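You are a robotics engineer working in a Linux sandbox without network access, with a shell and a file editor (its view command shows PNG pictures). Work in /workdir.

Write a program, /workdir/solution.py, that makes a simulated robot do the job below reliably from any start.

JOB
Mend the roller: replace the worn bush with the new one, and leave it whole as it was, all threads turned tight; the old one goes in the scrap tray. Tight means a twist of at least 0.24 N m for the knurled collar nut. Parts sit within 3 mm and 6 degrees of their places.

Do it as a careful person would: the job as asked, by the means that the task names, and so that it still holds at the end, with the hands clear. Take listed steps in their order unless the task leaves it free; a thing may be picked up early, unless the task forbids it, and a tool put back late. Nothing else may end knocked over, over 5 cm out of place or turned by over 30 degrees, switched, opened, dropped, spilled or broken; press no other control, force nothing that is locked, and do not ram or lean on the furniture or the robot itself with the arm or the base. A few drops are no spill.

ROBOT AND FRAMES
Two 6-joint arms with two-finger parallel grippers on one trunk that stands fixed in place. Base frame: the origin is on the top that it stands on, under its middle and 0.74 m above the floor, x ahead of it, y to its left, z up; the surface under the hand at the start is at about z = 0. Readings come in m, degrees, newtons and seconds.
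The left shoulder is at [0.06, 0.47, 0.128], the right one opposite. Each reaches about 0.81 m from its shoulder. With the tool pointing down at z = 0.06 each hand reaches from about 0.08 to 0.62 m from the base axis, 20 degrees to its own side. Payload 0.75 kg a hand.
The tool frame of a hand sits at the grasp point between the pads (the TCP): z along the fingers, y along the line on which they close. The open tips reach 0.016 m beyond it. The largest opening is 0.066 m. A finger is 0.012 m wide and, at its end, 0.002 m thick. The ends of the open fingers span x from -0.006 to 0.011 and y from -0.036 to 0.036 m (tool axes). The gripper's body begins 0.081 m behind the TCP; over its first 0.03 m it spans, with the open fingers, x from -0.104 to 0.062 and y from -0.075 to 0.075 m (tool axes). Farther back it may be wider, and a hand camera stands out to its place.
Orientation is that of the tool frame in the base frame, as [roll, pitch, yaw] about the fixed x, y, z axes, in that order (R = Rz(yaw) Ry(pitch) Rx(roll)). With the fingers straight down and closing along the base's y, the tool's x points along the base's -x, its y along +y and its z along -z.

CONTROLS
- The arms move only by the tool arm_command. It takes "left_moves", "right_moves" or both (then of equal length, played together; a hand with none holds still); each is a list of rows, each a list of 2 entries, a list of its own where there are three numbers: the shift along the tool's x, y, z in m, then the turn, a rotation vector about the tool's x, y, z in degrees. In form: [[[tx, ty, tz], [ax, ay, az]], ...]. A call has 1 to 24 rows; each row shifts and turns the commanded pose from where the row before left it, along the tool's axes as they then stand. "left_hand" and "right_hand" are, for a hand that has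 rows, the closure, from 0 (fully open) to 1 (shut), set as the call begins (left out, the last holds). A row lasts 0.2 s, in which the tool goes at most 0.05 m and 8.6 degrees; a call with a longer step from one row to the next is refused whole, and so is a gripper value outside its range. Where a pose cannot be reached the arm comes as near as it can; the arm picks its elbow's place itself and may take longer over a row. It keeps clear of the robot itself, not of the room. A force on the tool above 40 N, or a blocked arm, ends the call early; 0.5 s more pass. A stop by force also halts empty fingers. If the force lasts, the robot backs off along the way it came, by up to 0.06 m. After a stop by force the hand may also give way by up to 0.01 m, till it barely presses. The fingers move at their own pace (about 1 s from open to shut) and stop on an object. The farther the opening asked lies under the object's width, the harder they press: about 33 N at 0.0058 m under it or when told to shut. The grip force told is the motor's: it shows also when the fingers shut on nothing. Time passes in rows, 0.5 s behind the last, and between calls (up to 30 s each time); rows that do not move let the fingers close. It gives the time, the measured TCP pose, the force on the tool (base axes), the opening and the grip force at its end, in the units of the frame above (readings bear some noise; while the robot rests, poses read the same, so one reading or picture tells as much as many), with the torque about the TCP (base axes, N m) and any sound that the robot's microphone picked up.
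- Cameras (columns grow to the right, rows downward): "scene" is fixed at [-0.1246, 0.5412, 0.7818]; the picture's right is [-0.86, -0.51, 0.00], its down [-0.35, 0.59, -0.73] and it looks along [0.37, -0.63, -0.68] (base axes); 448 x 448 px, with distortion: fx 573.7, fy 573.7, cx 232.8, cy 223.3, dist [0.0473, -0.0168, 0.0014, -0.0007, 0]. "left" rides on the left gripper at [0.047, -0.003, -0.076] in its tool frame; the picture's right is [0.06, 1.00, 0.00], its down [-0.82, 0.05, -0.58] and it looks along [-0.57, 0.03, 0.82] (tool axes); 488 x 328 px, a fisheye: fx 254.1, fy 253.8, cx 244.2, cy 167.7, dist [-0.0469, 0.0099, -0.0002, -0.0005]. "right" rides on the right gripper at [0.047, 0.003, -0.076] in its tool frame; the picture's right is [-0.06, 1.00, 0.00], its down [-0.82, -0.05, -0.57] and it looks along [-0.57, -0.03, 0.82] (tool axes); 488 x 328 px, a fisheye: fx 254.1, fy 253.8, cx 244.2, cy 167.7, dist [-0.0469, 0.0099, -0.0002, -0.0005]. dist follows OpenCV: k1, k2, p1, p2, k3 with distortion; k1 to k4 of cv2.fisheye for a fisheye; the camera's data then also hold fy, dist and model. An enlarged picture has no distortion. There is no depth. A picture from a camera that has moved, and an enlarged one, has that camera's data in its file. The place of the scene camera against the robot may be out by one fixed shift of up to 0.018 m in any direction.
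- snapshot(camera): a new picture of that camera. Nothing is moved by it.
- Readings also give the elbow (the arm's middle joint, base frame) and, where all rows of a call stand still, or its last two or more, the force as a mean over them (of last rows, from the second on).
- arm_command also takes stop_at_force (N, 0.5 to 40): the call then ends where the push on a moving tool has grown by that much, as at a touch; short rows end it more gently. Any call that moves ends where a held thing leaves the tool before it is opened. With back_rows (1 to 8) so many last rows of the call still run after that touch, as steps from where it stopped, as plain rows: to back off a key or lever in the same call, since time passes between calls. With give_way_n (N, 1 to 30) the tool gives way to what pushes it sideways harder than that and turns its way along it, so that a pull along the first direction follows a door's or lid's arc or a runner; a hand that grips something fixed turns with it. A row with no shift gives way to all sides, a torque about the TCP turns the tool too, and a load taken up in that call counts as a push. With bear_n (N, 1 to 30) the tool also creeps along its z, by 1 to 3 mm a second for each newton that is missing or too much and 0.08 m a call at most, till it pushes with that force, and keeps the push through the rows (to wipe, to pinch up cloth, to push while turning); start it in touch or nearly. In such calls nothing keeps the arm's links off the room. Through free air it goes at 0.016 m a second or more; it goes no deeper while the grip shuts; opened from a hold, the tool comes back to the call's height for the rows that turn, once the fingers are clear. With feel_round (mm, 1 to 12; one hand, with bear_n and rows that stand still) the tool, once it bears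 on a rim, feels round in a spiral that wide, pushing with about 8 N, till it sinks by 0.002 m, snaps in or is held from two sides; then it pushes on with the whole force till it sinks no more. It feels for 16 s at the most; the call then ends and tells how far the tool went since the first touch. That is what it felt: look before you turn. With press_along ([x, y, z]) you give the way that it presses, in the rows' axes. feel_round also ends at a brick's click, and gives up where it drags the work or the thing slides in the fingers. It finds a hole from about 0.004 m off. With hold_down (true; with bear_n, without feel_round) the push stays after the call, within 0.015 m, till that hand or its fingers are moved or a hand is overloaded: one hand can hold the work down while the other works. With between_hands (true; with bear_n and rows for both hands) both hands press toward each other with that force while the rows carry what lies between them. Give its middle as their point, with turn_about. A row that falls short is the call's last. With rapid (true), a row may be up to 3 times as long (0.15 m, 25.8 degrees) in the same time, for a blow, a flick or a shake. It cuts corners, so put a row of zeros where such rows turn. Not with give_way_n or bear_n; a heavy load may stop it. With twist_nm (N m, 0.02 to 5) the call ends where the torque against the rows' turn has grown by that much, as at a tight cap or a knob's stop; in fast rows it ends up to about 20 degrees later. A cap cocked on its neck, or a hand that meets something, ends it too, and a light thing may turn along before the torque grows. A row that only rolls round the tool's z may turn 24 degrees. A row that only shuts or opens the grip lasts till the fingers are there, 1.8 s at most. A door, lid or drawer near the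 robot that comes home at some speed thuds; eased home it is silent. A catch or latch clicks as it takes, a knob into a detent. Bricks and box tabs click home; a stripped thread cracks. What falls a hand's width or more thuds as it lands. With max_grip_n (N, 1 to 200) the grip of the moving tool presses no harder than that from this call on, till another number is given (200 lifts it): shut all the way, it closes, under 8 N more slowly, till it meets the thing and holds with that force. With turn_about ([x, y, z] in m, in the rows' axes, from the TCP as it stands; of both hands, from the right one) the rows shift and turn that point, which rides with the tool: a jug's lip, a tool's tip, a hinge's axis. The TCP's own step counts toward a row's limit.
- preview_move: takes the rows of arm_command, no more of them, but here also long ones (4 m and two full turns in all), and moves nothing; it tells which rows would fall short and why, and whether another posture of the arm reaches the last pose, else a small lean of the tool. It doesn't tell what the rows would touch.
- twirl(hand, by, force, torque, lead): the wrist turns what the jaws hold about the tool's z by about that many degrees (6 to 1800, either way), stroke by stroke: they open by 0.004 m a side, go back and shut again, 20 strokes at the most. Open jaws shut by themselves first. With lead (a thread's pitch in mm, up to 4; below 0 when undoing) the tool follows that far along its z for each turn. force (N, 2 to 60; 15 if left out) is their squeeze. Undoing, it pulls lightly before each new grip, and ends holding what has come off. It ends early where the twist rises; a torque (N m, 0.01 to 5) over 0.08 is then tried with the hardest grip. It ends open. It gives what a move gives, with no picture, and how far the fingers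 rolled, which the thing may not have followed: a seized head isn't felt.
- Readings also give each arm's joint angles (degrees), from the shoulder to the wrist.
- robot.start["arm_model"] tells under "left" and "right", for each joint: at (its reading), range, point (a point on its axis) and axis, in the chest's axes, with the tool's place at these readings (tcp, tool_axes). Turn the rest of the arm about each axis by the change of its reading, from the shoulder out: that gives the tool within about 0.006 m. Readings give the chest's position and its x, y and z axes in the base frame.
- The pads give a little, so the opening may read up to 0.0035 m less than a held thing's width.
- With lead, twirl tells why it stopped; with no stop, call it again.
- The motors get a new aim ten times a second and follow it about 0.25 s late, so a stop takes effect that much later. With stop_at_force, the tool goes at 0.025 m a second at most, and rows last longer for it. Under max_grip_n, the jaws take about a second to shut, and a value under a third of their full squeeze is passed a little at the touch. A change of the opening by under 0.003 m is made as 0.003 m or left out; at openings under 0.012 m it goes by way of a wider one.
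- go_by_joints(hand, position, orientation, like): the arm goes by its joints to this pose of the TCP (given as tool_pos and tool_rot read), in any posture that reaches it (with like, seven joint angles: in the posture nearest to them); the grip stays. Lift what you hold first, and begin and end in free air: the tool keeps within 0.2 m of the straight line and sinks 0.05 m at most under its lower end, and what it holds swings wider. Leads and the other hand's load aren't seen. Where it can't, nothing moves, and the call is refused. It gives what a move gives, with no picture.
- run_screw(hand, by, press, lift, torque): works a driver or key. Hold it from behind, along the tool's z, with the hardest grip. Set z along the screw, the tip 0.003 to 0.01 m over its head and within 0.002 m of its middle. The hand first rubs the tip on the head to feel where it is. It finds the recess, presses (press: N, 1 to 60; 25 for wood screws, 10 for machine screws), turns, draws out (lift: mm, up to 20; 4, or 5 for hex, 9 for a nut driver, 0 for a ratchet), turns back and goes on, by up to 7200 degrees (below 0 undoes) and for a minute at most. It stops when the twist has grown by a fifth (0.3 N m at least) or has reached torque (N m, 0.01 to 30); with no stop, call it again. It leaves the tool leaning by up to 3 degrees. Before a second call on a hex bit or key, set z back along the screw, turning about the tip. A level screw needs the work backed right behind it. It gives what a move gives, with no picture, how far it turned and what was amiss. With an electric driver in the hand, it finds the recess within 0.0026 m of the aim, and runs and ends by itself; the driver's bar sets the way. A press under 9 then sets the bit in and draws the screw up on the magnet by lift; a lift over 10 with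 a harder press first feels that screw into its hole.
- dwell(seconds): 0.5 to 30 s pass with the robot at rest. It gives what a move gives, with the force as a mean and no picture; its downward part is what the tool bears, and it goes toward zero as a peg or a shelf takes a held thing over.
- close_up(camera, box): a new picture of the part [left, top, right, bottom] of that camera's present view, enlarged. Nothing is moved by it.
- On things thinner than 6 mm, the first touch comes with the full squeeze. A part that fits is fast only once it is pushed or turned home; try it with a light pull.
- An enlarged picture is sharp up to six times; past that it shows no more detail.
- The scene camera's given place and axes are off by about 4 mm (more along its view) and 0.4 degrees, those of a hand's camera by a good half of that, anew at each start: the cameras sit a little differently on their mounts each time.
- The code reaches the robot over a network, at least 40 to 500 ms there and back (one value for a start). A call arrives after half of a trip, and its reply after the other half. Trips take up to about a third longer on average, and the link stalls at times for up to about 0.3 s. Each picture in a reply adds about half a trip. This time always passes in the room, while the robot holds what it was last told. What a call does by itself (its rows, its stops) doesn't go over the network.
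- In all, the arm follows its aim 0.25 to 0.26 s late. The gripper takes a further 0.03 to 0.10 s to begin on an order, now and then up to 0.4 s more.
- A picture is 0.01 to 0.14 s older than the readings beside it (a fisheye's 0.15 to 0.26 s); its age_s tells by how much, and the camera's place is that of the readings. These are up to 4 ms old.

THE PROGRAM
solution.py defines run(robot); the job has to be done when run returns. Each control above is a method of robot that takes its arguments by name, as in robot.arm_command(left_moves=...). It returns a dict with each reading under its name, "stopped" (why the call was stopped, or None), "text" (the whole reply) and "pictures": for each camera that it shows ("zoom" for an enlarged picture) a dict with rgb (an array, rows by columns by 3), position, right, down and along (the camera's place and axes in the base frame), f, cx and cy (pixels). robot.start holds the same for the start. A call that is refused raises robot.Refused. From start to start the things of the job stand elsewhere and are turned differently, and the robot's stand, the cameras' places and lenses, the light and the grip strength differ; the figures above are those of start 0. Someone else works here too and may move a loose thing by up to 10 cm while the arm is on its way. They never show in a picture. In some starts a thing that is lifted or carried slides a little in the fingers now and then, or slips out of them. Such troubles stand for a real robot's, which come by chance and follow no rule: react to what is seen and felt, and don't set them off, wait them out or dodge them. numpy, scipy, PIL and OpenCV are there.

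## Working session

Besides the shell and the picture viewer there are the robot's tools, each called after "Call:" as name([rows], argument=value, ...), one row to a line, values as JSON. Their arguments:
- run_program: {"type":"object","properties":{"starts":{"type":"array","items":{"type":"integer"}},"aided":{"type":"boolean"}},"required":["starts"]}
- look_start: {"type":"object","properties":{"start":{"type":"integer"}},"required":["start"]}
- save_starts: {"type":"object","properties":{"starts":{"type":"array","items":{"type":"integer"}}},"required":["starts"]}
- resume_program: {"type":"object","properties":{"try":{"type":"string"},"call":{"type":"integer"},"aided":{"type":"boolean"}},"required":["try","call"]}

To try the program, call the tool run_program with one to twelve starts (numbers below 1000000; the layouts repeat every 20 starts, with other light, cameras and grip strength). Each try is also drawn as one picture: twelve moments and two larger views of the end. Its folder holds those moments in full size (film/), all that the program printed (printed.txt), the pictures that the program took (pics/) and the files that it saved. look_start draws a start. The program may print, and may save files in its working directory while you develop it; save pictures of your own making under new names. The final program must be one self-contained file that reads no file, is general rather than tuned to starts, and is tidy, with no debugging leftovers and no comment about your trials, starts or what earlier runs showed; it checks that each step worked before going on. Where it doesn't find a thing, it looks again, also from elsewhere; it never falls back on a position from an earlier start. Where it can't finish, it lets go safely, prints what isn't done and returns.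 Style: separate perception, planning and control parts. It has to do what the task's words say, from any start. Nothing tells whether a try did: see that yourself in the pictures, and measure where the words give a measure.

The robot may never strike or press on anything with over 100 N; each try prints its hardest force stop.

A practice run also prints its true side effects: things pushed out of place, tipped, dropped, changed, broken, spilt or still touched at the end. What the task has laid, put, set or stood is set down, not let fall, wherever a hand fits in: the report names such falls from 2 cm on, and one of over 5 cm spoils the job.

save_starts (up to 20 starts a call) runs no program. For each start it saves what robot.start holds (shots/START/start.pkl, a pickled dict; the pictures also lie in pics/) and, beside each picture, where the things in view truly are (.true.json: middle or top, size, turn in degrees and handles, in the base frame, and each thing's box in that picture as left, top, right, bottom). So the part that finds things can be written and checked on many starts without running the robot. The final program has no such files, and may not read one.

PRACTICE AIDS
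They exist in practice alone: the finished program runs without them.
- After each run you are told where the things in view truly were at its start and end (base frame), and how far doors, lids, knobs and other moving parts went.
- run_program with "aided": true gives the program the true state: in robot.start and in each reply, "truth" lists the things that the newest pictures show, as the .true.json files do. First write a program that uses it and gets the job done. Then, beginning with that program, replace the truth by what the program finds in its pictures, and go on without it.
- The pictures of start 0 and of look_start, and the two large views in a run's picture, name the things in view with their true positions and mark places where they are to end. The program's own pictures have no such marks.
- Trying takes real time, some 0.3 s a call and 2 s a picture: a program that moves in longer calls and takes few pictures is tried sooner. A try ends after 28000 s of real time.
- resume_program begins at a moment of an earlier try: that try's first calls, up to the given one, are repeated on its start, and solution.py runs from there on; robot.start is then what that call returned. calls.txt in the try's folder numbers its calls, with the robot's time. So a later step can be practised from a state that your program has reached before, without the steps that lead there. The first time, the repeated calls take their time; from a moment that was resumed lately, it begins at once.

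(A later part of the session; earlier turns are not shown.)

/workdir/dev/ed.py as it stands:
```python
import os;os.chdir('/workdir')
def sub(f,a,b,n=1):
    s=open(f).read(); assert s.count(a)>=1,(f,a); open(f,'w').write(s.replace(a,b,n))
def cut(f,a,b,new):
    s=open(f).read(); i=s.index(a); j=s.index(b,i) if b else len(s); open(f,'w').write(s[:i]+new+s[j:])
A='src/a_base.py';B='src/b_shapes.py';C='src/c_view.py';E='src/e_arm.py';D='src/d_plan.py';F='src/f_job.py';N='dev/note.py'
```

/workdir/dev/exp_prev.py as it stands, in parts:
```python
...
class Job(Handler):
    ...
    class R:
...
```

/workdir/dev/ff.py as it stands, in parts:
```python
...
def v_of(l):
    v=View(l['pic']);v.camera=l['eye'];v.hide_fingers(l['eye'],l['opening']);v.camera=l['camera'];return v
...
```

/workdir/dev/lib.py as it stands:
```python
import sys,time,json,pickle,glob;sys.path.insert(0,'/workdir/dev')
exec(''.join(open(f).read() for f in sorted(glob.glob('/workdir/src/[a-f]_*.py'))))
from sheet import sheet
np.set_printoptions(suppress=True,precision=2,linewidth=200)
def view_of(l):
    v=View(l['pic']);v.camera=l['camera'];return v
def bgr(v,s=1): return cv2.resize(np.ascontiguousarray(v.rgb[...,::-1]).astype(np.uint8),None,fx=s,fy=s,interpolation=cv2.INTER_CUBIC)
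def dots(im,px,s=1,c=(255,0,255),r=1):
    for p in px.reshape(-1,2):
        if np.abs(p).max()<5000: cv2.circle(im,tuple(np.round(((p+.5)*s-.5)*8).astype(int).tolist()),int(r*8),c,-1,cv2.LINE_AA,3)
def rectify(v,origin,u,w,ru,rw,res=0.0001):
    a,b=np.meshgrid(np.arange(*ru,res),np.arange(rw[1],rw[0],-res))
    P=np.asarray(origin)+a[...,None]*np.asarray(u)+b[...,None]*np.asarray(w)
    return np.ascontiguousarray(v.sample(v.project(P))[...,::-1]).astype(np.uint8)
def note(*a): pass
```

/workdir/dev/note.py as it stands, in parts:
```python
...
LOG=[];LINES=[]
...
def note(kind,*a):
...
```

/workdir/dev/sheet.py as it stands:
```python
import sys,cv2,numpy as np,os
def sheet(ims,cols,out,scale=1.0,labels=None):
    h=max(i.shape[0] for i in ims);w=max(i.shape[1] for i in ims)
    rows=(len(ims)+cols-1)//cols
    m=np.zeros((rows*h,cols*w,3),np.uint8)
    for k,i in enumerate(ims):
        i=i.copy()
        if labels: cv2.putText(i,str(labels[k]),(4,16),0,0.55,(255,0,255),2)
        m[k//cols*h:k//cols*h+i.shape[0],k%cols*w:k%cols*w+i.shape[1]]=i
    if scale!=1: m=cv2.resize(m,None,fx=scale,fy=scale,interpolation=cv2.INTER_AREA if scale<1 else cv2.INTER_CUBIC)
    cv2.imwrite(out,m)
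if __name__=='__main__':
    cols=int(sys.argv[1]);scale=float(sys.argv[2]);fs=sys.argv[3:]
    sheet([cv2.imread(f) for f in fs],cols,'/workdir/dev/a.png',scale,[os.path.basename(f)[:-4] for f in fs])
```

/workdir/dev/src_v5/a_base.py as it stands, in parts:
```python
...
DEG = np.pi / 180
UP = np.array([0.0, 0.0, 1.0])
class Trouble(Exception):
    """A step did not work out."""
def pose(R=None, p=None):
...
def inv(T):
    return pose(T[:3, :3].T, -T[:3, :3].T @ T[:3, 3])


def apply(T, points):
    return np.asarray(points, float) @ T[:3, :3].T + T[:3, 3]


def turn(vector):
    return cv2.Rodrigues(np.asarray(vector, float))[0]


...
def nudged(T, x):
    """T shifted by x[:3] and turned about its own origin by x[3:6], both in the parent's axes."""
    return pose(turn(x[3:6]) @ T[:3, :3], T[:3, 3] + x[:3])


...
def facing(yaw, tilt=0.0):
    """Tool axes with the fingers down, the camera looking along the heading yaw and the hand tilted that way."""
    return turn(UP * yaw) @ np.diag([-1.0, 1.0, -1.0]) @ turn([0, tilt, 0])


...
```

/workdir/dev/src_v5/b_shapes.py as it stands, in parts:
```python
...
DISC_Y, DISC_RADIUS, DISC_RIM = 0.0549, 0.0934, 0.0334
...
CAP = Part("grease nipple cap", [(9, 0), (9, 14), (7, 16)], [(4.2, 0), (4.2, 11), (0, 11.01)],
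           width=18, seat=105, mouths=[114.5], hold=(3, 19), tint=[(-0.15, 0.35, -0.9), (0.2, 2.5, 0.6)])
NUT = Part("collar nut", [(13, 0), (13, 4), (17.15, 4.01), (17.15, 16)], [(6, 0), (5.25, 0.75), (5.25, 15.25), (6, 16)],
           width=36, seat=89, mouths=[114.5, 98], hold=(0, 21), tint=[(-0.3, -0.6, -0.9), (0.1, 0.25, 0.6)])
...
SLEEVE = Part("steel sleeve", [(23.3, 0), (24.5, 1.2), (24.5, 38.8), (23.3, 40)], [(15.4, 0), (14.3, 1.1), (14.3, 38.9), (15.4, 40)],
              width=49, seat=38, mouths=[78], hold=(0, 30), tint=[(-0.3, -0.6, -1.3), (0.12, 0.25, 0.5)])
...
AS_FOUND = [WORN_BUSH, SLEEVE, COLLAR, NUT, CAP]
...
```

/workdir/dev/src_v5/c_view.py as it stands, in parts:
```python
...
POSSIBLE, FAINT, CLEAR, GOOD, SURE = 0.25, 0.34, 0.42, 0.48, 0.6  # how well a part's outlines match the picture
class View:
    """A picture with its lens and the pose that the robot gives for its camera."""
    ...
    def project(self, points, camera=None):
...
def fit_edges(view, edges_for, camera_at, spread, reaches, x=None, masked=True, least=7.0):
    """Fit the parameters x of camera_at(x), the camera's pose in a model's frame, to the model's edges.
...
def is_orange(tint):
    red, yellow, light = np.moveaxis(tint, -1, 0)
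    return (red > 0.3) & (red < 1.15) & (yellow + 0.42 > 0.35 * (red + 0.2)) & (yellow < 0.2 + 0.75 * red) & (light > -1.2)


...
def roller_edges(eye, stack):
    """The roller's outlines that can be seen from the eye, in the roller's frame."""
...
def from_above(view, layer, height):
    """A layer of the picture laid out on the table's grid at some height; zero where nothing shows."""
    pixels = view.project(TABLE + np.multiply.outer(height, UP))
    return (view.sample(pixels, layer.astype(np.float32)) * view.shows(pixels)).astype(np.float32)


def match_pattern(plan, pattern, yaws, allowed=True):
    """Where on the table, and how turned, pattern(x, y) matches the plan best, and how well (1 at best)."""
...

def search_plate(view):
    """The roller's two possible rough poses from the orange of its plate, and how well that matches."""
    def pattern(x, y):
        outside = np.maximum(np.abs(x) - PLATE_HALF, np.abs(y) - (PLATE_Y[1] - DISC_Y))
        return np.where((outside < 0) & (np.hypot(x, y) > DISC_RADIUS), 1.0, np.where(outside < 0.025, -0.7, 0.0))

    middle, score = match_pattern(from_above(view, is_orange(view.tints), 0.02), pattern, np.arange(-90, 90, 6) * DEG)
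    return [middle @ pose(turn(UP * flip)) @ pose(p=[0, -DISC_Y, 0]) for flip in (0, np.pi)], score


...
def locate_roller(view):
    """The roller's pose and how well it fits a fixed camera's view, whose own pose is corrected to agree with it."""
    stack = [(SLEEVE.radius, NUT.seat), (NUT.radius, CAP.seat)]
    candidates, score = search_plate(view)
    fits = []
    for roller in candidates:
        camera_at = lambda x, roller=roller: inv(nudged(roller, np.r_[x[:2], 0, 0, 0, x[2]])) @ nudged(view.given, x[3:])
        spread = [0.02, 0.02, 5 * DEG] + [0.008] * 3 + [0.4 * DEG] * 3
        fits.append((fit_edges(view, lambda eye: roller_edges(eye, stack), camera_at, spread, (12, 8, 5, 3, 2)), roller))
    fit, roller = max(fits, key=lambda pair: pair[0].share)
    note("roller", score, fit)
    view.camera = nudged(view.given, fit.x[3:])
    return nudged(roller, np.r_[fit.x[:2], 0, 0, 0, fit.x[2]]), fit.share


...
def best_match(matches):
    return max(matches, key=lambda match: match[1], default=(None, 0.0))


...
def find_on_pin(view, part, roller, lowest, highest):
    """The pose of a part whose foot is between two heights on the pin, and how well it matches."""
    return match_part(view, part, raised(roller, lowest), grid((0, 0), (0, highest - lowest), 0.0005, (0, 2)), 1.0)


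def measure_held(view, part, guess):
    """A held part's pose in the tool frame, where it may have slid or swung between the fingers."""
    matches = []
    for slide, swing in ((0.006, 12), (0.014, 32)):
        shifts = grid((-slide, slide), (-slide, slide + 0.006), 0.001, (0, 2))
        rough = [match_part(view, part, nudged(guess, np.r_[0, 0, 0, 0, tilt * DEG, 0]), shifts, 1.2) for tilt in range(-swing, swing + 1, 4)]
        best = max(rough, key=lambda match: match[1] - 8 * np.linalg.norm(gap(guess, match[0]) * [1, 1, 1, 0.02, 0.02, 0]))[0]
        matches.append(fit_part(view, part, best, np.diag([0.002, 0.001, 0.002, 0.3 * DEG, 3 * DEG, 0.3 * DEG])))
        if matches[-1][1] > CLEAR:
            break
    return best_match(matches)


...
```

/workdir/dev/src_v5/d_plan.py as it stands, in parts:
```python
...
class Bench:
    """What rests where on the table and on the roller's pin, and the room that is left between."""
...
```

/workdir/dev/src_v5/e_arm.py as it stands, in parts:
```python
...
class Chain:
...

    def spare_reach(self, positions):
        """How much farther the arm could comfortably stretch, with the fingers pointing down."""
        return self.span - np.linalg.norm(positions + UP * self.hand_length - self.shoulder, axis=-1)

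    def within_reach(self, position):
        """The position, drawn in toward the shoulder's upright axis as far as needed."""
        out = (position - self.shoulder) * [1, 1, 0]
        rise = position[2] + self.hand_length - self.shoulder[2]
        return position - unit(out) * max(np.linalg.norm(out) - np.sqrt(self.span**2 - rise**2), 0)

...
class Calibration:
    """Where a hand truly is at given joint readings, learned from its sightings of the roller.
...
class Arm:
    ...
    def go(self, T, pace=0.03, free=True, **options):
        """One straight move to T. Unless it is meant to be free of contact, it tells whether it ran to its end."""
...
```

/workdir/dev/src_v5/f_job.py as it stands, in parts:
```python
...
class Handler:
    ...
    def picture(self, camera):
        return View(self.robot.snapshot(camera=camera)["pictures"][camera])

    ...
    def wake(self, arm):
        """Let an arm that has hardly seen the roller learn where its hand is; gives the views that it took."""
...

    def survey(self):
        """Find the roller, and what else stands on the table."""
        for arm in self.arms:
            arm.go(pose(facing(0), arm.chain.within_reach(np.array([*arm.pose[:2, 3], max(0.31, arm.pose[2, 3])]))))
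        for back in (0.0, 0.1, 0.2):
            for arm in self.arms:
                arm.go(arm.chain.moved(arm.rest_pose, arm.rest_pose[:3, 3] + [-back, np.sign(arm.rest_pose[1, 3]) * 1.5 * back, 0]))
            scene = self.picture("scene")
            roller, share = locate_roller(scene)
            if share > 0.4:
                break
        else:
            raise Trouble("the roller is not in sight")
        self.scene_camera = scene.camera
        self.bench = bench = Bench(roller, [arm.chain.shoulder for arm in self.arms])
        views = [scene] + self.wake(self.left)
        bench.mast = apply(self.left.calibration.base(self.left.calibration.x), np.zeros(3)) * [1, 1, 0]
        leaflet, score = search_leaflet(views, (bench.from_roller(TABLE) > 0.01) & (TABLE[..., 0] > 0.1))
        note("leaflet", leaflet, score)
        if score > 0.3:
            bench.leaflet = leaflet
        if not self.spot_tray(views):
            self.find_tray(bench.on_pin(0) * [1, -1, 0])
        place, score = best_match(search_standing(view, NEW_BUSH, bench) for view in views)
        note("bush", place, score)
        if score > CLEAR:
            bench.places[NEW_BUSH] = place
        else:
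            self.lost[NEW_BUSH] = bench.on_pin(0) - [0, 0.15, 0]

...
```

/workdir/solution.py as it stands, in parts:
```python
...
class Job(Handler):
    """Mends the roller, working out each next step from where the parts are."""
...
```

```bash
cd /workdir/dev; cat > flip.py <<'EOF'
from lib import *
import os
def both(view):
    stack = [(SLEEVE.radius, NUT.seat), (NUT.radius, CAP.seat)]
    candidates, score = search_plate(view);out=[]
    for roller in candidates:
        camera_at = lambda x, roller=roller: inv(nudged(roller, np.r_[x[:2], 0, 0, 0, x[2]])) @ nudged(view.given, x[3:])
        spread = [0.02, 0.02, 5 * DEG] + [0.008] * 3 + [0.4 * DEG] * 3
        fit=fit_edges(view, lambda eye: roller_edges(eye, stack), camera_at, spread, (12, 8, 5, 3, 2))
        out.append((nudged(roller, np.r_[fit.x[:2], 0, 0, 0, fit.x[2]]),fit.share,nudged(view.given,fit.x[3:])))
    return out,score
if __name__=='__main__':
  seen=set();ims=[]
  for d in sorted(glob.glob('/workdir/runs/0[2-3]*_start*'),reverse=True):
    k=d.split('start')[1]
    if k in seen or not os.path.exists(d+'/log.pkl'): continue
    try: LOG,SC=pickle.load(open(d+'/log.pkl','rb'))
    except Exception as e: continue
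    if not SC: continue
    seen.add(k);v=View(SC[0]);out,score=both(v)
    print(k,round(score,2),[(round(s,2),round(np.degrees(np.arctan2(T[1,0],T[0,0])))) for T,s,c in out])
    if k in('128','108','8'):
        for T,s,c in out:
            im=bgr(v,1.6);v.camera=c;dots(im,v.project(apply(T,roller_edges((inv(T)@c)[:3,3],[(SLEEVE.radius, NUT.seat), (NUT.radius, CAP.seat)]).points)),1.6,(0,255,0),.6);ims.append(im)
  cv2.imwrite('a.png',np.vstack([np.hstack(ims[:2]),np.hstack(ims[2:4])]))
EOF
python3 flip.py
```

```text
135 0.46 [(0.88, 0), (0.67, -180)]
134 0.71 [(0.85, 0), (0.73, -180)]
133 0.41 [(0.91, 0), (0.73, 180)]
132 0.83 [(0.89, 0), (0.78, -180)]
131 0.84 [(0.88, 0), (0.77, -180)]
130 0.87 [(0.9, 0), (0.79, 180)]
129 0.83 [(0.91, 0), (0.83, 180)]
128 0.41 [(0.4, 0), (0.43, 180)]
127 0.85 [(0.88, 0), (0.78, 180)]
126 0.49 [(0.7, 0), (0.49, 180)]
125 0.83 [(0.86, 0), (0.77, 180)]
124 0.86 [(0.91, 0), (0.81, -180)]
123 0.88 [(0.91, 0), (0.82, -180)]
122 0.84 [(0.88, 0), (0.8, -180)]
121 0.83 [(0.87, 0), (0.79, 180)]
120 0.83 [(0.89, 0), (0.79, -180)]
119 0.83 [(0.89, 0), (0.8, 180)]
118 0.79 [(0.89, 0), (0.79, -180)]
117 0.82 [(0.9, 0), (0.8, -180)]
116 0.61 [(0.69, 0), (0.6, -180)]
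112 0.85 [(0.93, 0), (0.81, 180)]
108 0.42 [(0.76, 0), (0.55, 180)]
105 0.83 [(0.92, 0), (0.81, 180)]
9 0.82 [(0.89, 0), (0.79, -180)]
115 0.84 [(0.93, 0), (0.82, 180)]
113 0.54 [(0.83, 0), (0.62, 180)]
110 0.81 [(0.89, 0), (0.8, -180)]
107 0.54 [(0.77, -1), (0.55, 179)]
104 0.88 [(0.9, 0), (0.81, 180)]
5 0.84 [(0.88, 0), (0.79, -180)]
3 0.44 [(0.76, 0), (0.57, 180)]
11 0.89 [(0.91, 0), (0.81, -180)]
8 0.54 [(0.65, 0), (0.58, -180)]
13 0.65 [(0.85, 0), (0.73, -180)]
12 0.9 [(0.87, 0), (0.76, -180)]
7 0.85 [(0.89, 0), (0.81, 180)]
10 0.49 [(0.66, -1), (0.57, 179)]
6 0.85 [(0.92, 0), (0.82, 180)]
4 0.84 [(0.92, 0), (0.82, -180)]
2 0.48 [(0.68, -1), (0.54, 179)]
0 0.61 [(0.82, 0), (0.65, -180)]
16 0.86 [(0.88, 0), (0.76, 180)]
1 0.85 [(0.88, 1), (0.79, -179)]
19 0.84 [(0.91, 0), (0.81, 180)]
18 0.83 [(0.9, 0), (0.81, 180)]
17 0.86 [(0.92, 0), (0.81, 180)]
15 0.49 [(0.81, 0), (0.62, 180)]
14 0.56 [(0.84, 0), (0.63, -180)]
```

View /workdir/dev/a.png

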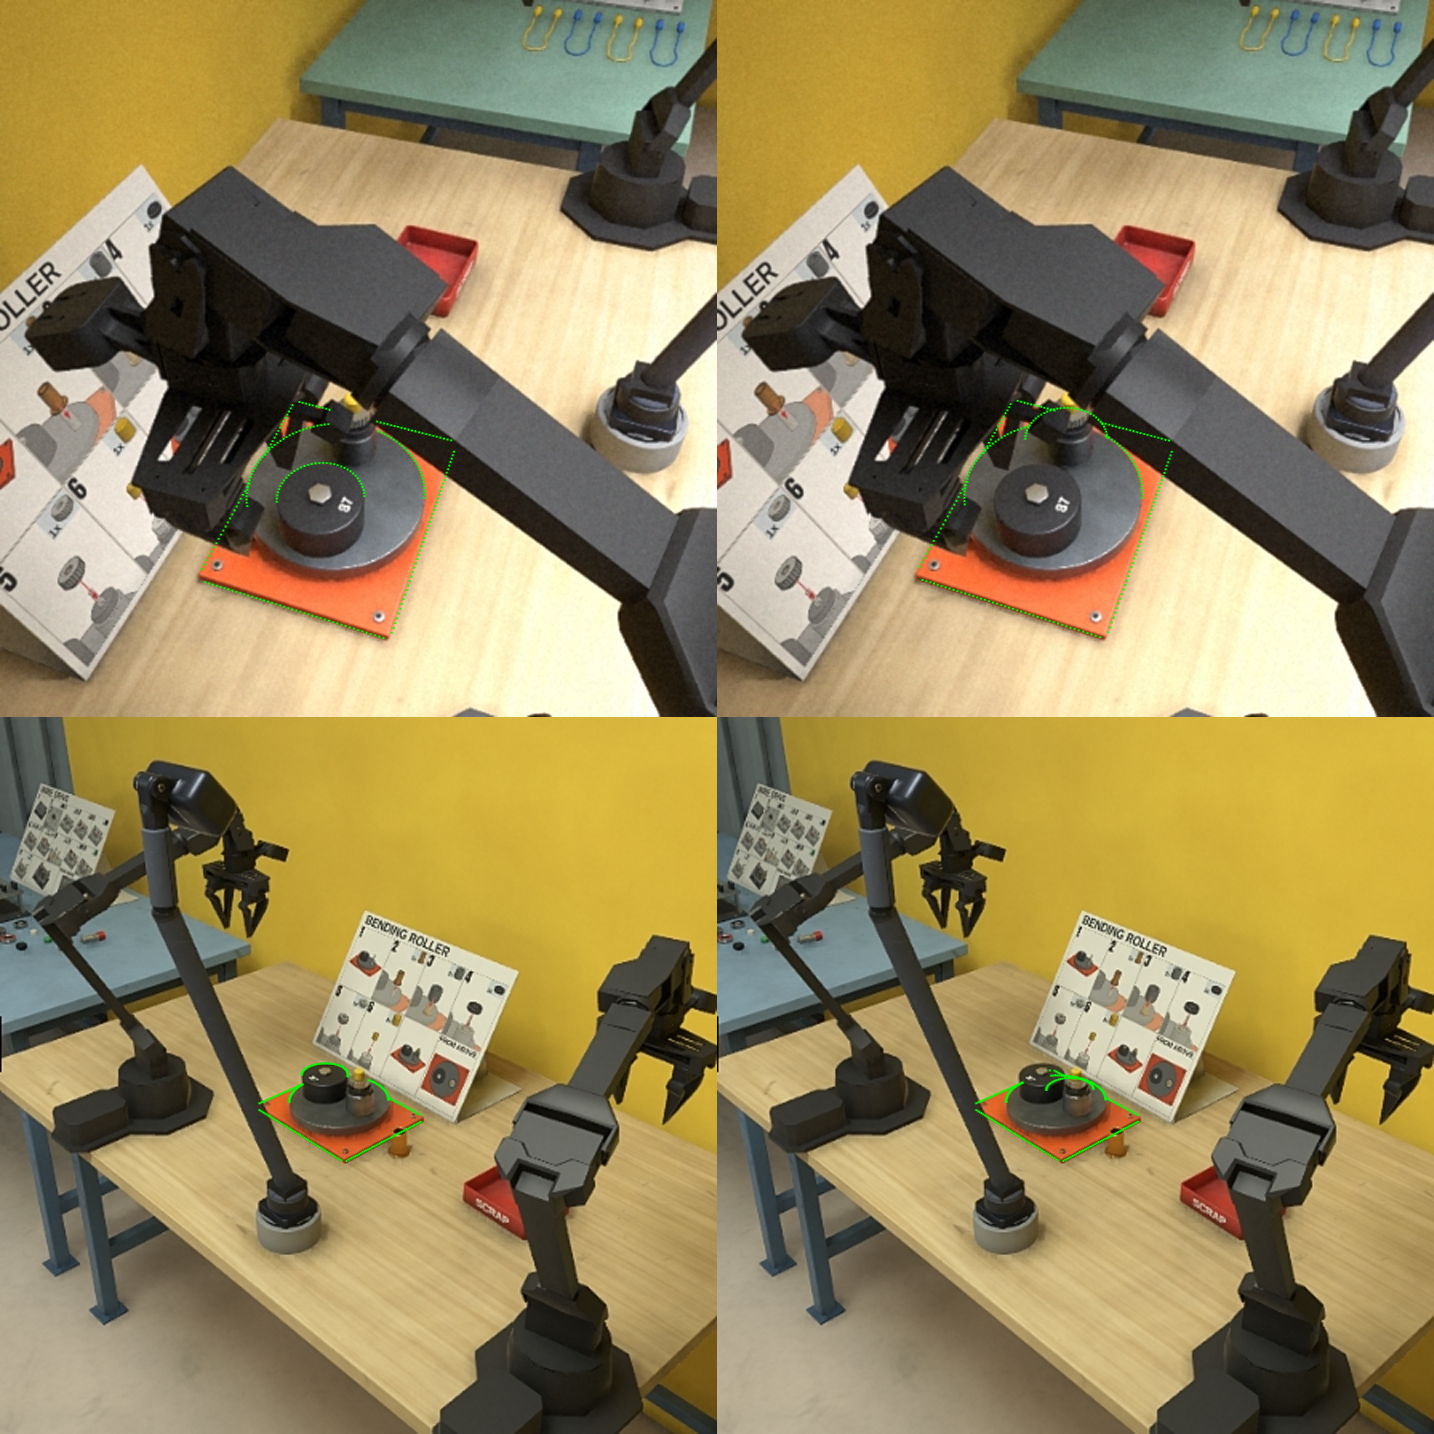

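```bash
cd /workdir/dev; cat > flip2.py <<'EOF'
from ff import *
import os
def half_turned(roller): return roller @ pose(turn(UP*np.pi),[0,2*DISC_Y,0])
def stack_match(views, roller):
    return np.mean([find_on_pin(view, part, roller, part.seat-0.002, part.seat+0.002)[1] for view in views for part in AS_FOUND[1:]])
seen=set();R=[]
for d in sorted(glob.glob('/workdir/runs/0[2-3]*_start*'),reverse=True):
    k=d.split('start')[1]
    if k in seen or not os.path.exists(d+'/log.pkl'): continue
    try: LOG,SC=pickle.load(open(d+'/log.pkl','rb'))
    except Exception as e: continue
    if not SC: continue
    seen.add(k);V=[v_of(l) for l in LOG[:4]];r=LOG[0]['roller']
    R.append((k,round(stack_match(V,r),2),round(stack_match(V,half_turned(r)),2)))
print(R)
EOF
python3 flip2.py
```

```text
[('135', np.float64(0.52), np.float64(0.03)), ('134', np.float64(0.53), np.float64(0.05)), ('133', np.float64(0.53), np.float64(0.04)), ('132', np.float64(0.55), np.float64(0.04)), ('131', np.float64(0.55), np.float64(0.04)), ('130', np.float64(0.52), np.float64(0.03)), ('129', np.float64(0.54), np.float64(0.04)), ('128', np.float64(0.02), np.float64(0.31)), ('127', np.float64(0.54), np.float64(0.03)), ('126', np.float64(0.53), np.float64(0.04)), ('125', np.float64(0.53), np.float64(0.05)), ('124', np.float64(0.52), np.float64(0.05)), ('123', np.float64(0.53), np.float64(0.03)), ('122', np.float64(0.52), np.float64(0.04)), ('121', np.float64(0.54), np.float64(0.04)), ('120', np.float64(0.52), np.float64(0.04)), ('119', np.float64(0.54), np.float64(0.05)), ('118', np.float64(0.52), np.float64(0.04)), ('117', np.float64(0.52), np.float64(0.03)), ('116', np.float64(0.54), np.float64(0.04)), ('112', np.float64(0.53), np.float64(0.04)), ('108', np.float64(0.53), np.float64(0.03)), ('105', np.float64(0.52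), np.float64(0.04)), ('9', np.float64(0.51), np.float64(0.04)), ('115', np.float64(0.53), np.float64(0.03)), ('113', np.float64(0.53), np.float64(0.04)), ('110', np.float64(0.54), np.float64(0.03)), ('107', np.float64(0.53), np.float64(0.03)), ('104', np.float64(0.55), np.float64(0.04)), ('5', np.float64(0.55), np.float64(0.04)), ('3', np.float64(0.54), np.float64(0.05)), ('11', np.float64(0.53), np.float64(0.05)), ('8', np.float64(0.52), np.float64(0.03)), ('13', np.float64(0.53), np.float64(0.06)), ('12', np.float64(0.53), np.float64(0.03)), ('7', np.float64(0.52), np.float64(0.03)), ('10', np.float64(0.53), np.float64(0.03)), ('6', np.float64(0.54), np.float64(0.04)), ('4', np.float64(0.54), np.float64(0.04)), ('2', np.float64(0.51), np.float64(0.04)), ('0', np.float64(0.54), np.float64(0.05)), ('16', np.float64(0.53), np.float64(0.03)), ('1', np.float64(0.56), np.float64(0.05)), ('19', np.float64(0.55), np.float64(0.04)), ('18', np.float64(0.53), np.float64(0.03)), ('17', np.float64(0.53), np.float64(0.05)), ('15', np.float64(0.51), np.float64(0.02)), ('14', np.float64(0.53), np.float64(0.06))]
```

```bash
cd /workdir; python3 - <<'EOF'
exec(open('/workdir/dev/ed.py').read())
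cut(F,"    def survey(self):","        bench.mast = apply(",'''    def sight_roller(self):
        """The fixed camera's view of the roller, and the roller's pose; the arms swing aside if they hide it."""
        for arm in self.arms:
            arm.go(pose(facing(0), arm.chain.within_reach(np.array([*arm.pose[:2, 3], max(0.31, arm.pose[2, 3])]))))
        sightings = []
        for swing in (0, 45, 90):
            for arm in self.arms:
                arm.go(arm.chain.swung_out(arm.rest_pose, swing * DEG))
            scene = self.picture("scene")
            roller, share = locate_roller(scene)
            sightings.append(((scene, roller), share))
            if share > SURE:
                break
        sighting, share = best_match(sightings)
        if share < FAINT:
            raise Trouble("the roller is not in sight")
        return sighting

    def survey(self):
        """Find the roller, which way round it stands, and what else is on the table."""
        scene, sighted = self.sight_roller()
        self.scene_camera = scene.camera
        for roller in (sighted, half_turned(sighted)):
            self.bench = bench = Bench(roller, [arm.chain.shoulder for arm in self.arms])
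            self.left.calibration = Calibration(self.left.chain, self.left.given_mount)
            views = self.wake(self.left)
            note("stack", stack_match(views, roller))
            if stack_match(views, roller) > POSSIBLE:
                break
        else:
            raise Trouble("the roller's stack is not in sight")
        views.append(scene)
''')
sub(C,'''    return [middle @ pose(turn(UP * flip)) @ pose(p=[0, -DISC_Y, 0]) for flip in (0, np.pi)], score
''','''    return middle @ pose(p=[0, -DISC_Y, 0])
''')
sub(C,'''    """The roller's two possible rough poses from the orange of its plate, and how well that matches."""''','''    """The roller's rough pose from the orange of its plate; it may as well be half turned."""''')
sub(C,'''    middle, score = match_pattern(from_above(view, is_orange(view.tints), 0.02), pattern, np.arange(-90, 90, 6) * DEG)
''','''    middle = match_pattern(from_above(view, is_orange(view.tints), 0.02), pattern, np.arange(-90, 90, 6) * DEG)[0]
''')
sub(C,'''def search_plate(view):''','''def half_turned(roller):
    """The roller's pose with pin and die changing places."""
    return roller @ pose(turn(UP * np.pi), [0, 2 * DISC_Y, 0])


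def search_plate(view):''')
sub(C,'''    candidates, score = search_plate(view)
    fits = []
    for roller in candidates:''','''    rough, fits = search_plate(view), []
    for roller in (rough, half_turned(rough)):''')
sub(C,'''    note("roller", score, fit)''','''    note("roller", 0, fit)''')
sub(C,'''def measure_held(''','''def stack_match(views, roller):
    """How well these views show the whole stack on the pin."""
    return np.mean([find_on_pin(view, part, roller, part.seat - 0.002, part.seat + 0.002)[1] for view in views for part in AS_FOUND[1:]])


def measure_held(''')
sub(E,'''    def spare_reach(self, positions):''','''    def swung_out(self, T, angle):
        """The pose T, swung round the shoulder away from the other arm."""
        swing = pose(turn(UP * angle * np.sign(self.shoulder[1])), self.shoulder)
        return swing @ pose(p=-self.shoulder) @ T

    def spare_reach(self, positions):''')
EOF
sed -n '/def sight_roller/,/def spot_tray/p' src/f_job.py; dev/mk.sh
```

```text
    def sight_roller(self):
        """The fixed camera's view of the roller, and the roller's pose; the arms swing aside if they hide it."""
        for arm in self.arms:
            arm.go(pose(facing(0), arm.chain.within_reach(np.array([*arm.pose[:2, 3], max(0.31, arm.pose[2, 3])]))))
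        sightings = []
        for swing in (0, 45, 90):
            for arm in self.arms:
                arm.go(arm.chain.swung_out(arm.rest_pose, swing * DEG))
            scene = self.picture("scene")
            roller, share = locate_roller(scene)
            sightings.append(((scene, roller), share))
            if share > SURE:
                break
        sighting, share = best_match(sightings)
        if share < FAINT:
            raise Trouble("the roller is not in sight")
        return sighting

    def survey(self):
        """Find the roller, which way round it stands, and what else is on the table."""
        scene, sighted = self.sight_roller()
        self.scene_camera = scene.camera
        for roller in (sighted, half_turned(sighted)):
            self.bench = bench = Bench(roller, [arm.chain.shoulder for arm in self.arms])
            self.left.calibration = Calibration(self.left.chain, self.left.given_mount)
            views = self.wake(self.left)
            note("stack", stack_match(views, roller))
            if stack_match(views, roller) > POSSIBLE:
                break
        else:
            raise Trouble("the roller's stack is not in sight")
        views.append(scene)
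        bench.mast = apply(self.left.calibration.base(self.left.calibration.x), np.zeros(3)) * [1, 1, 0]
        leaflet, score = search_leaflet(views, (bench.from_roller(TABLE) > 0.01) & (TABLE[..., 0] > 0.1))
        note("leaflet", leaflet, score)
        if score > 0.3:
            bench.leaflet = leaflet
        if not self.spot_tray(views):
            self.find_tray(bench.on_pin(0) * [1, -1, 0])
        place, score = best_match(search_standing(view, NEW_BUSH, bench) for view in views)
        note("bush", place, score)
        if score > CLEAR:
            bench.places[NEW_BUSH] = place
        else:
            self.lost[NEW_BUSH] = bench.on_pin(0) - [0, 0.15, 0]

    def spot_tray(self, views):
```

```bash
cd /workdir; cat > dev/surv.py <<'EOF'


import os
_force=FORCE
if _force:
    _lr=locate_roller
    def locate_roller(view):
        r,s=_lr(view);return half_turned(r),s
def _mend(self):
    self.survey()
    b=self.bench;t={x['name']:x for x in self.robot.start['truth']}
    print('R',[l for l in LINES if l.startswith(('roller','stack'))],'yaw',round(np.degrees(np.arctan2(b.roller[1,0],b.roller[0,0]))),[l.split()[-1] for l in LINES if l.startswith(('leaflet','tray','bush'))],self.lost)
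Job.mend=_mend
Job.finish=lambda self:None
EOF
cat > dev/mks.sh <<'EOF'
#!/bin/sh
cd /workdir && cat src/[a-f]_*.py dev/note.py > solution.py && sed "s/FORCE/$1/" dev/surv.py >> solution.py && python3 -c "import solution"
EOF
chmod +x dev/mks.sh; dev/mks.sh 1
```

```text
(no output)
```

Call:
run_program(starts=[128,136,137], aided=true)

```text
start 128: the program ran to its end; ended at 82 s after 35 calls; force stops 0; side effects: none; picture: runs/035_start128/film.png
truly, at the start (base frame, m): new bush middle [0.285, 0.043, 0.022], turned -103.0 degrees; steel sleeve middle [0.29, 0.15, 0.058], turned -90.0 degrees; thrust collar middle [0.29, 0.15, 0.084], turned -90.0 degrees; knurled collar nut middle [0.29, 0.15, 0.097], turned -90.0 degrees; grease nipple cap middle [0.29, 0.15, 0.113], turned -90.0 degrees; scrap tray top [0.31, -0.2, 0.004], turned -93.0 degrees; roller leaflet middle [0.525, 0.242, 0.133], turned -92.0 degrees; scrap tray middle [0.31, -0.2, 0.018], turned -93.0 degrees
truly, at the end (base frame, m): new bush middle [0.285, 0.043, 0.022], turned -103.0 degrees; steel sleeve middle [0.29, 0.15, 0.058], turned -90.0 degrees; thrust collar middle [0.29, 0.15, 0.084], turned -90.0 degrees; knurled collar nut middle [0.29, 0.15, 0.097], turned -90.0 degrees; grease nipple cap middle [0.29, 0.15, 0.113], turned -90.0 degrees; scrap tray top [0.31, -0.2, 0.004], turned -93.0 degrees; roller leaflet middle [0.525, 0.242, 0.133], turned -92.0 degrees; scrap tray middle [0.31, -0.2, 0.018], turned -93.0 degrees
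R ['roller 0 0.44 110', 'roller 0 0.23 59', 'roller 0 0.67 176', 'stack 0.016607169378601648', 'stack 0.5216091932089842'] yaw 0 ['1.06', '1.26', '0.81'] {}
Not done: scrapping the worn bush, fitting the new bush, fitting the steel sleeve, fitting the thrust collar, fitting the collar nut, fitting the grease nipple cap.
cpu 9 pics 8

start 136: the program ran to its end; ended at 59 s after 26 calls; force stops 0; side effects: none; picture: runs/035_start136/film.png
truly, at the start (base frame, m): new bush middle [0.068, -0.096, 0.022], turned -116.0 degrees; steel sleeve middle [0.09, 0.1, 0.058], turned -90.0 degrees; thrust collar middle [0.09, 0.1, 0.084], turned -90.0 degrees; knurled collar nut middle [0.09, 0.1, 0.097], turned -90.0 degrees; grease nipple cap middle [0.09, 0.1, 0.113], turned -90.0 degrees; scrap tray top [0.11, -0.25, 0.004], turned -93.0 degrees; roller leaflet middle [0.319, 0.134, 0.133], turned -84.0 degrees; scrap tray middle [0.11, -0.25, 0.018], turned -93.0 degrees
truly, at the end (base frame, m): new bush middle [0.068, -0.096, 0.022], turned -116.0 degrees; steel sleeve middle [0.09, 0.1, 0.058], turned -90.0 degrees; thrust collar middle [0.09, 0.1, 0.084], turned -90.0 degrees; knurled collar nut middle [0.09, 0.1, 0.097], turned -90.0 degrees; grease nipple cap middle [0.09, 0.1, 0.113], turned -90.0 degrees; scrap tray top [0.11, -0.25, 0.004], turned -93.0 degrees; roller leaflet middle [0.319, 0.134, 0.133], turned -84.0 degrees; scrap tray middle [0.11, -0.25, 0.018], turned -93.0 degrees
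R ['roller 0 0.53 134', 'roller 0 0.42 107', 'roller 0 0.54 132', 'stack 0.5499498597786872'] yaw 0 ['1.0', '1.17', '0.82'] {}
Not done: scrapping the worn bush, fitting the new bush, fitting the steel sleeve, fitting the thrust collar, fitting the collar nut, fitting the grease nipple cap.
cpu 7 pics 4

start 137: the program ran to its end; ended at 49 s after 21 calls; force stops 0; side effects: none; picture: runs/035_start137/film.png
truly, at the start (base frame, m): new bush middle [0.214, -0.021, 0.022], turned -89.0 degrees; steel sleeve middle [0.29, 0.1, 0.058], turned -90.0 degrees; thrust collar middle [0.29, 0.1, 0.084], turned -90.0 degrees; knurled collar nut middle [0.29, 0.1, 0.097], turned -90.0 degrees; grease nipple cap middle [0.29, 0.1, 0.113], turned -90.0 degrees; scrap tray top [0.332, -0.136, 0.004], turned 87.0 degrees; scrap tray middle [0.332, -0.136, 0.018], turned 87.0 degrees; roller leaflet middle [0.558, 0.173, 0.133], turned -92.0 degrees
truly, at the end (base frame, m): new bush middle [0.214, -0.021, 0.022], turned -89.0 degrees; steel sleeve middle [0.29, 0.1, 0.058], turned -90.0 degrees; thrust collar middle [0.29, 0.1, 0.084], turned -90.0 degrees; knurled collar nut middle [0.29, 0.1, 0.097], turned -90.0 degrees; grease nipple cap middle [0.29, 0.1, 0.113], turned -90.0 degrees; scrap tray top [0.332, -0.136, 0.004], turned 87.0 degrees; roller leaflet middle [0.558, 0.173, 0.133], turned -92.0 degrees; scrap tray middle [0.332, -0.136, 0.018], turned 87.0 degrees
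R ['roller 0 0.86 253', 'stack 0.021516549535726775', 'stack 0.5434745580824687'] yaw 0 ['1.1', '1.24', '0.79'] {}
Not done: scrapping the worn bush, fitting the new bush, fitting the steel sleeve, fitting the thrust collar, fitting the collar nut, fitting the grease nipple cap.
cpu 8 pics 8
```

```bash
cd /workdir/dev; cat > sc.py <<'EOF'
from lib import *
rows=[]
for d in sys.argv[1:]:
    LOG,SC=pickle.load(open('/workdir/runs/%s/log.pkl'%d,'rb'))
    ims=[bgr(View(s),1) for s in SC[:3]];print(SC[0]['position'])
    while len(ims)<3: ims.append(ims[0]*0)
    rows.append(np.hstack(ims))
cv2.imwrite('a.png',np.vstack(rows))
EOF
python3 sc.py 035_start128 035_start136
```

```text
[0.08 0.71 0.75]
[-0.2   0.61  0.62]
```

View /workdir/dev/a.png

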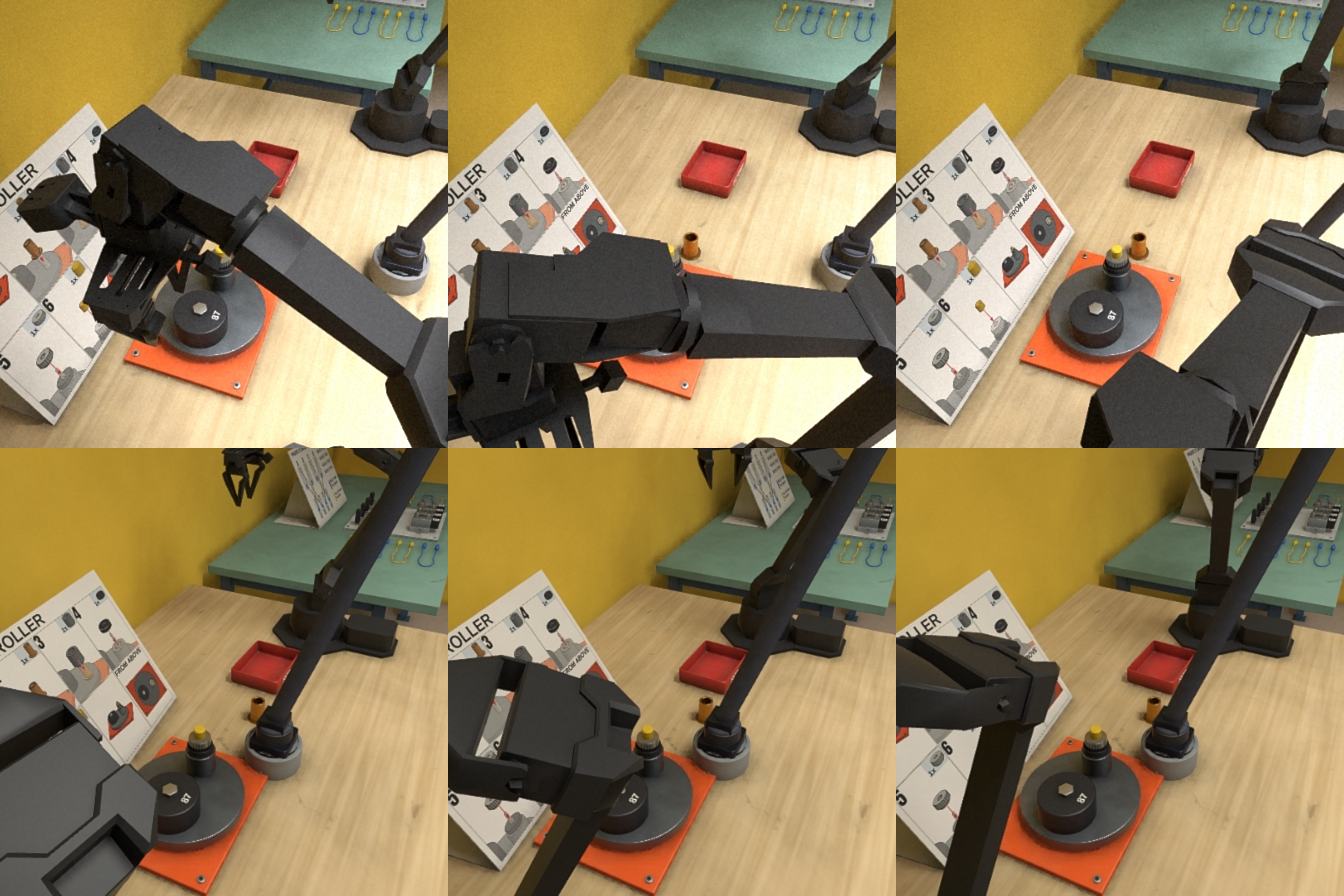

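Call:
save_starts(starts=[128,136,138,139,140,141,142,143,144,145,146,147,148,149,150,151,152,153,154,155])

```text
shots/128: start.pkl, pics/000_scene.true.json, pics/000_right.true.json, pics/000_left.true.json
shots/136: start.pkl, pics/000_scene.true.json, pics/000_right.true.json, pics/000_left.true.json
shots/138: start.pkl, pics/000_scene.true.json, pics/000_right.true.json, pics/000_left.true.json
shots/139: start.pkl, pics/000_scene.true.json, pics/000_right.true.json, pics/000_left.true.json
shots/140: start.pkl, pics/000_scene.true.json, pics/000_right.true.json, pics/000_left.true.json
shots/141: start.pkl, pics/000_scene.true.json, pics/000_right.true.json, pics/000_left.true.json
shots/142: start.pkl, pics/000_scene.true.json, pics/000_right.true.json, pics/000_left.true.json
shots/143: start.pkl, pics/000_scene.true.json, pics/000_right.true.json, pics/000_left.true.json
shots/144: start.pkl, pics/000_scene.true.json, pics/000_right.true.json, pics/000_left.true.json
shots/145: start.pkl, pics/000_scene.true.json, pics/000_right.true.json, pics/000_left.true.json
shots/146: start.pkl, pics/000_scene.true.json, pics/000_right.true.json, pics/000_left.true.json
shots/147: start.pkl, pics/000_scene.true.json, pics/000_right.true.json, pics/000_left.true.json
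shots/148: start.pkl, pics/000_scene.true.json, pics/000_right.true.json, pics/000_left.true.json
shots/149: start.pkl, pics/000_scene.true.json, pics/000_right.true.json, pics/000_left.true.json
shots/150: start.pkl, pics/000_scene.true.json, pics/000_right.true.json, pics/000_left.true.json
shots/151: start.pkl, pics/000_scene.true.json, pics/000_right.true.json, pics/000_left.true.json
shots/152: start.pkl, pics/000_scene.true.json, pics/000_right.true.json, pics/000_left.true.json
shots/153: start.pkl, pics/000_scene.true.json, pics/000_right.true.json, pics/000_left.true.json
shots/154: start.pkl, pics/000_scene.true.json, pics/000_right.true.json, pics/000_left.true.json
shots/155: start.pkl, pics/000_scene.true.json, pics/000_right.true.json, pics/000_left.true.json
```

Call:
save_starts(starts=[156,157,158,159,160,161,162,163,164,165,166,167,168,169,170,171,172,173,174,175])

```text
shots/156: start.pkl, pics/000_scene.true.json, pics/000_right.true.json, pics/000_left.true.json
shots/157: start.pkl, pics/000_scene.true.json, pics/000_right.true.json, pics/000_left.true.json
shots/158: start.pkl, pics/000_scene.true.json, pics/000_right.true.json, pics/000_left.true.json
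shots/159: start.pkl, pics/000_scene.true.json, pics/000_right.true.json, pics/000_left.true.json
shots/160: start.pkl, pics/000_scene.true.json, pics/000_right.true.json, pics/000_left.true.json
shots/161: start.pkl, pics/000_scene.true.json, pics/000_right.true.json, pics/000_left.true.json
shots/162: start.pkl, pics/000_scene.true.json, pics/000_right.true.json, pics/000_left.true.json
shots/163: start.pkl, pics/000_scene.true.json, pics/000_right.true.json, pics/000_left.true.json
shots/164: start.pkl, pics/000_scene.true.json, pics/000_right.true.json, pics/000_left.true.json
shots/165: start.pkl, pics/000_scene.true.json, pics/000_right.true.json, pics/000_left.true.json
shots/166: start.pkl, pics/000_scene.true.json, pics/000_right.true.json, pics/000_left.true.json
shots/167: start.pkl, pics/000_scene.true.json, pics/000_right.true.json, pics/000_left.true.json
shots/168: start.pkl, pics/000_scene.true.json, pics/000_right.true.json, pics/000_left.true.json
shots/169: start.pkl, pics/000_scene.true.json, pics/000_right.true.json, pics/000_left.true.json
shots/170: start.pkl, pics/000_scene.true.json, pics/000_right.true.json, pics/000_left.true.json
shots/171: start.pkl, pics/000_scene.true.json, pics/000_right.true.json, pics/000_left.true.json
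shots/172: start.pkl, pics/000_scene.true.json, pics/000_right.true.json, pics/000_left.true.json
shots/173: start.pkl, pics/000_scene.true.json, pics/000_right.true.json, pics/000_left.true.json
shots/174: start.pkl, pics/000_scene.true.json, pics/000_right.true.json, pics/000_left.true.json
shots/175: start.pkl, pics/000_scene.true.json, pics/000_right.true.json, pics/000_left.true.json
```

```bash
cd /workdir/dev; cat > st.py <<'EOF'
from lib import *
import os
ims=[]
for k in sorted(map(int,os.listdir('/workdir/shots'))):
    st=pickle.load(open('/workdir/shots/%d/start.pkl'%k,'rb'));v=View(st['pictures']['scene'])
    T,s=locate_roller(v)
    tr=json.load(open('/workdir/shots/%d/pics/000_scene.true.json'%k));tr=tr if isinstance(tr,list) else tr.get('things',tr)
    c=[x['centre'] for x in tr if 'sleeve' in x['name'] or 'cap' in x['name']]
    err=None if not c else np.round(min((apply(R,[0,0,0])[:2]-c[0][:2] for R in (T,half_turned(T))),key=np.linalg.norm)*1000)
    yaw=round(np.degrees(np.arctan2(T[1,0],T[0,0])))
    if s<0.75 or abs(yaw)>2: print(k,round(s,2),yaw,err,st['pictures']['scene']['position'])
    if s<0.65: ims.append(bgr(v,.75))
while len(ims)%4 or not ims: ims.append(np.zeros((336,336,3),np.uint8))
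cv2.imwrite('a.png',np.vstack([np.hstack(ims[i:i+4]) for i in range(0,len(ims),4)]))
EOF
python3 st.py
```

```text
0 0.6 0 [15. -0.] [-0.12  0.54  0.78]
2 0.68 -1 [12. 12.] [-0.57 -0.82  1.  ]
6 0.68 0 [ 3. -4.] [-0.16  0.15  1.29]
8 0.58 0 [3. 2.] [0.02 0.53 0.89]
10 0.7 0 [1. 6.] [-0.27 -0.54  0.62]
128 0.52 0 [4. 3.] [0.08 0.71 0.75]
136 0.64 0 [ -1. -14.] [-0.2   0.61  0.62]
138 0.62 0 [3. 3.] [-0.15  0.23  1.33]
140 0.71 0 [-1.  2.] [0.02 0.02 1.02]
141 0.61 0 [ 3. 17.] [-0.21 -0.26  1.07]
145 0.55 0 [ 5. -2.] [-0.13  0.39  1.29]
146 0.6 0 [ 5. 12.] [0.09 0.39 0.87]
152 0.64 0 [15.  4.] [-0.25  0.65  1.14]
155 0.53 1 [-0. -4.] [-0.26  0.77  1.46]
156 0.63 0 [-9.  3.] [-0.16 -0.11  0.96]
159 0.73 -1 [ 5. 22.] [-0.3  -0.36  0.8 ]
166 0.54 0 [-2.  1.] [-0.06  0.3   1.28]
168 0.71 0 [-9. 10.] [-0.24 -0.51  0.63]
171 0.63 0 [17.  3.] [-0.25  0.61  1.19]
174 0.7 0 [-1. -7.] [-0.32  0.52  0.6 ]
175 0.72 0 [-8.  2.] [-0.3  -0.47  0.62]
```

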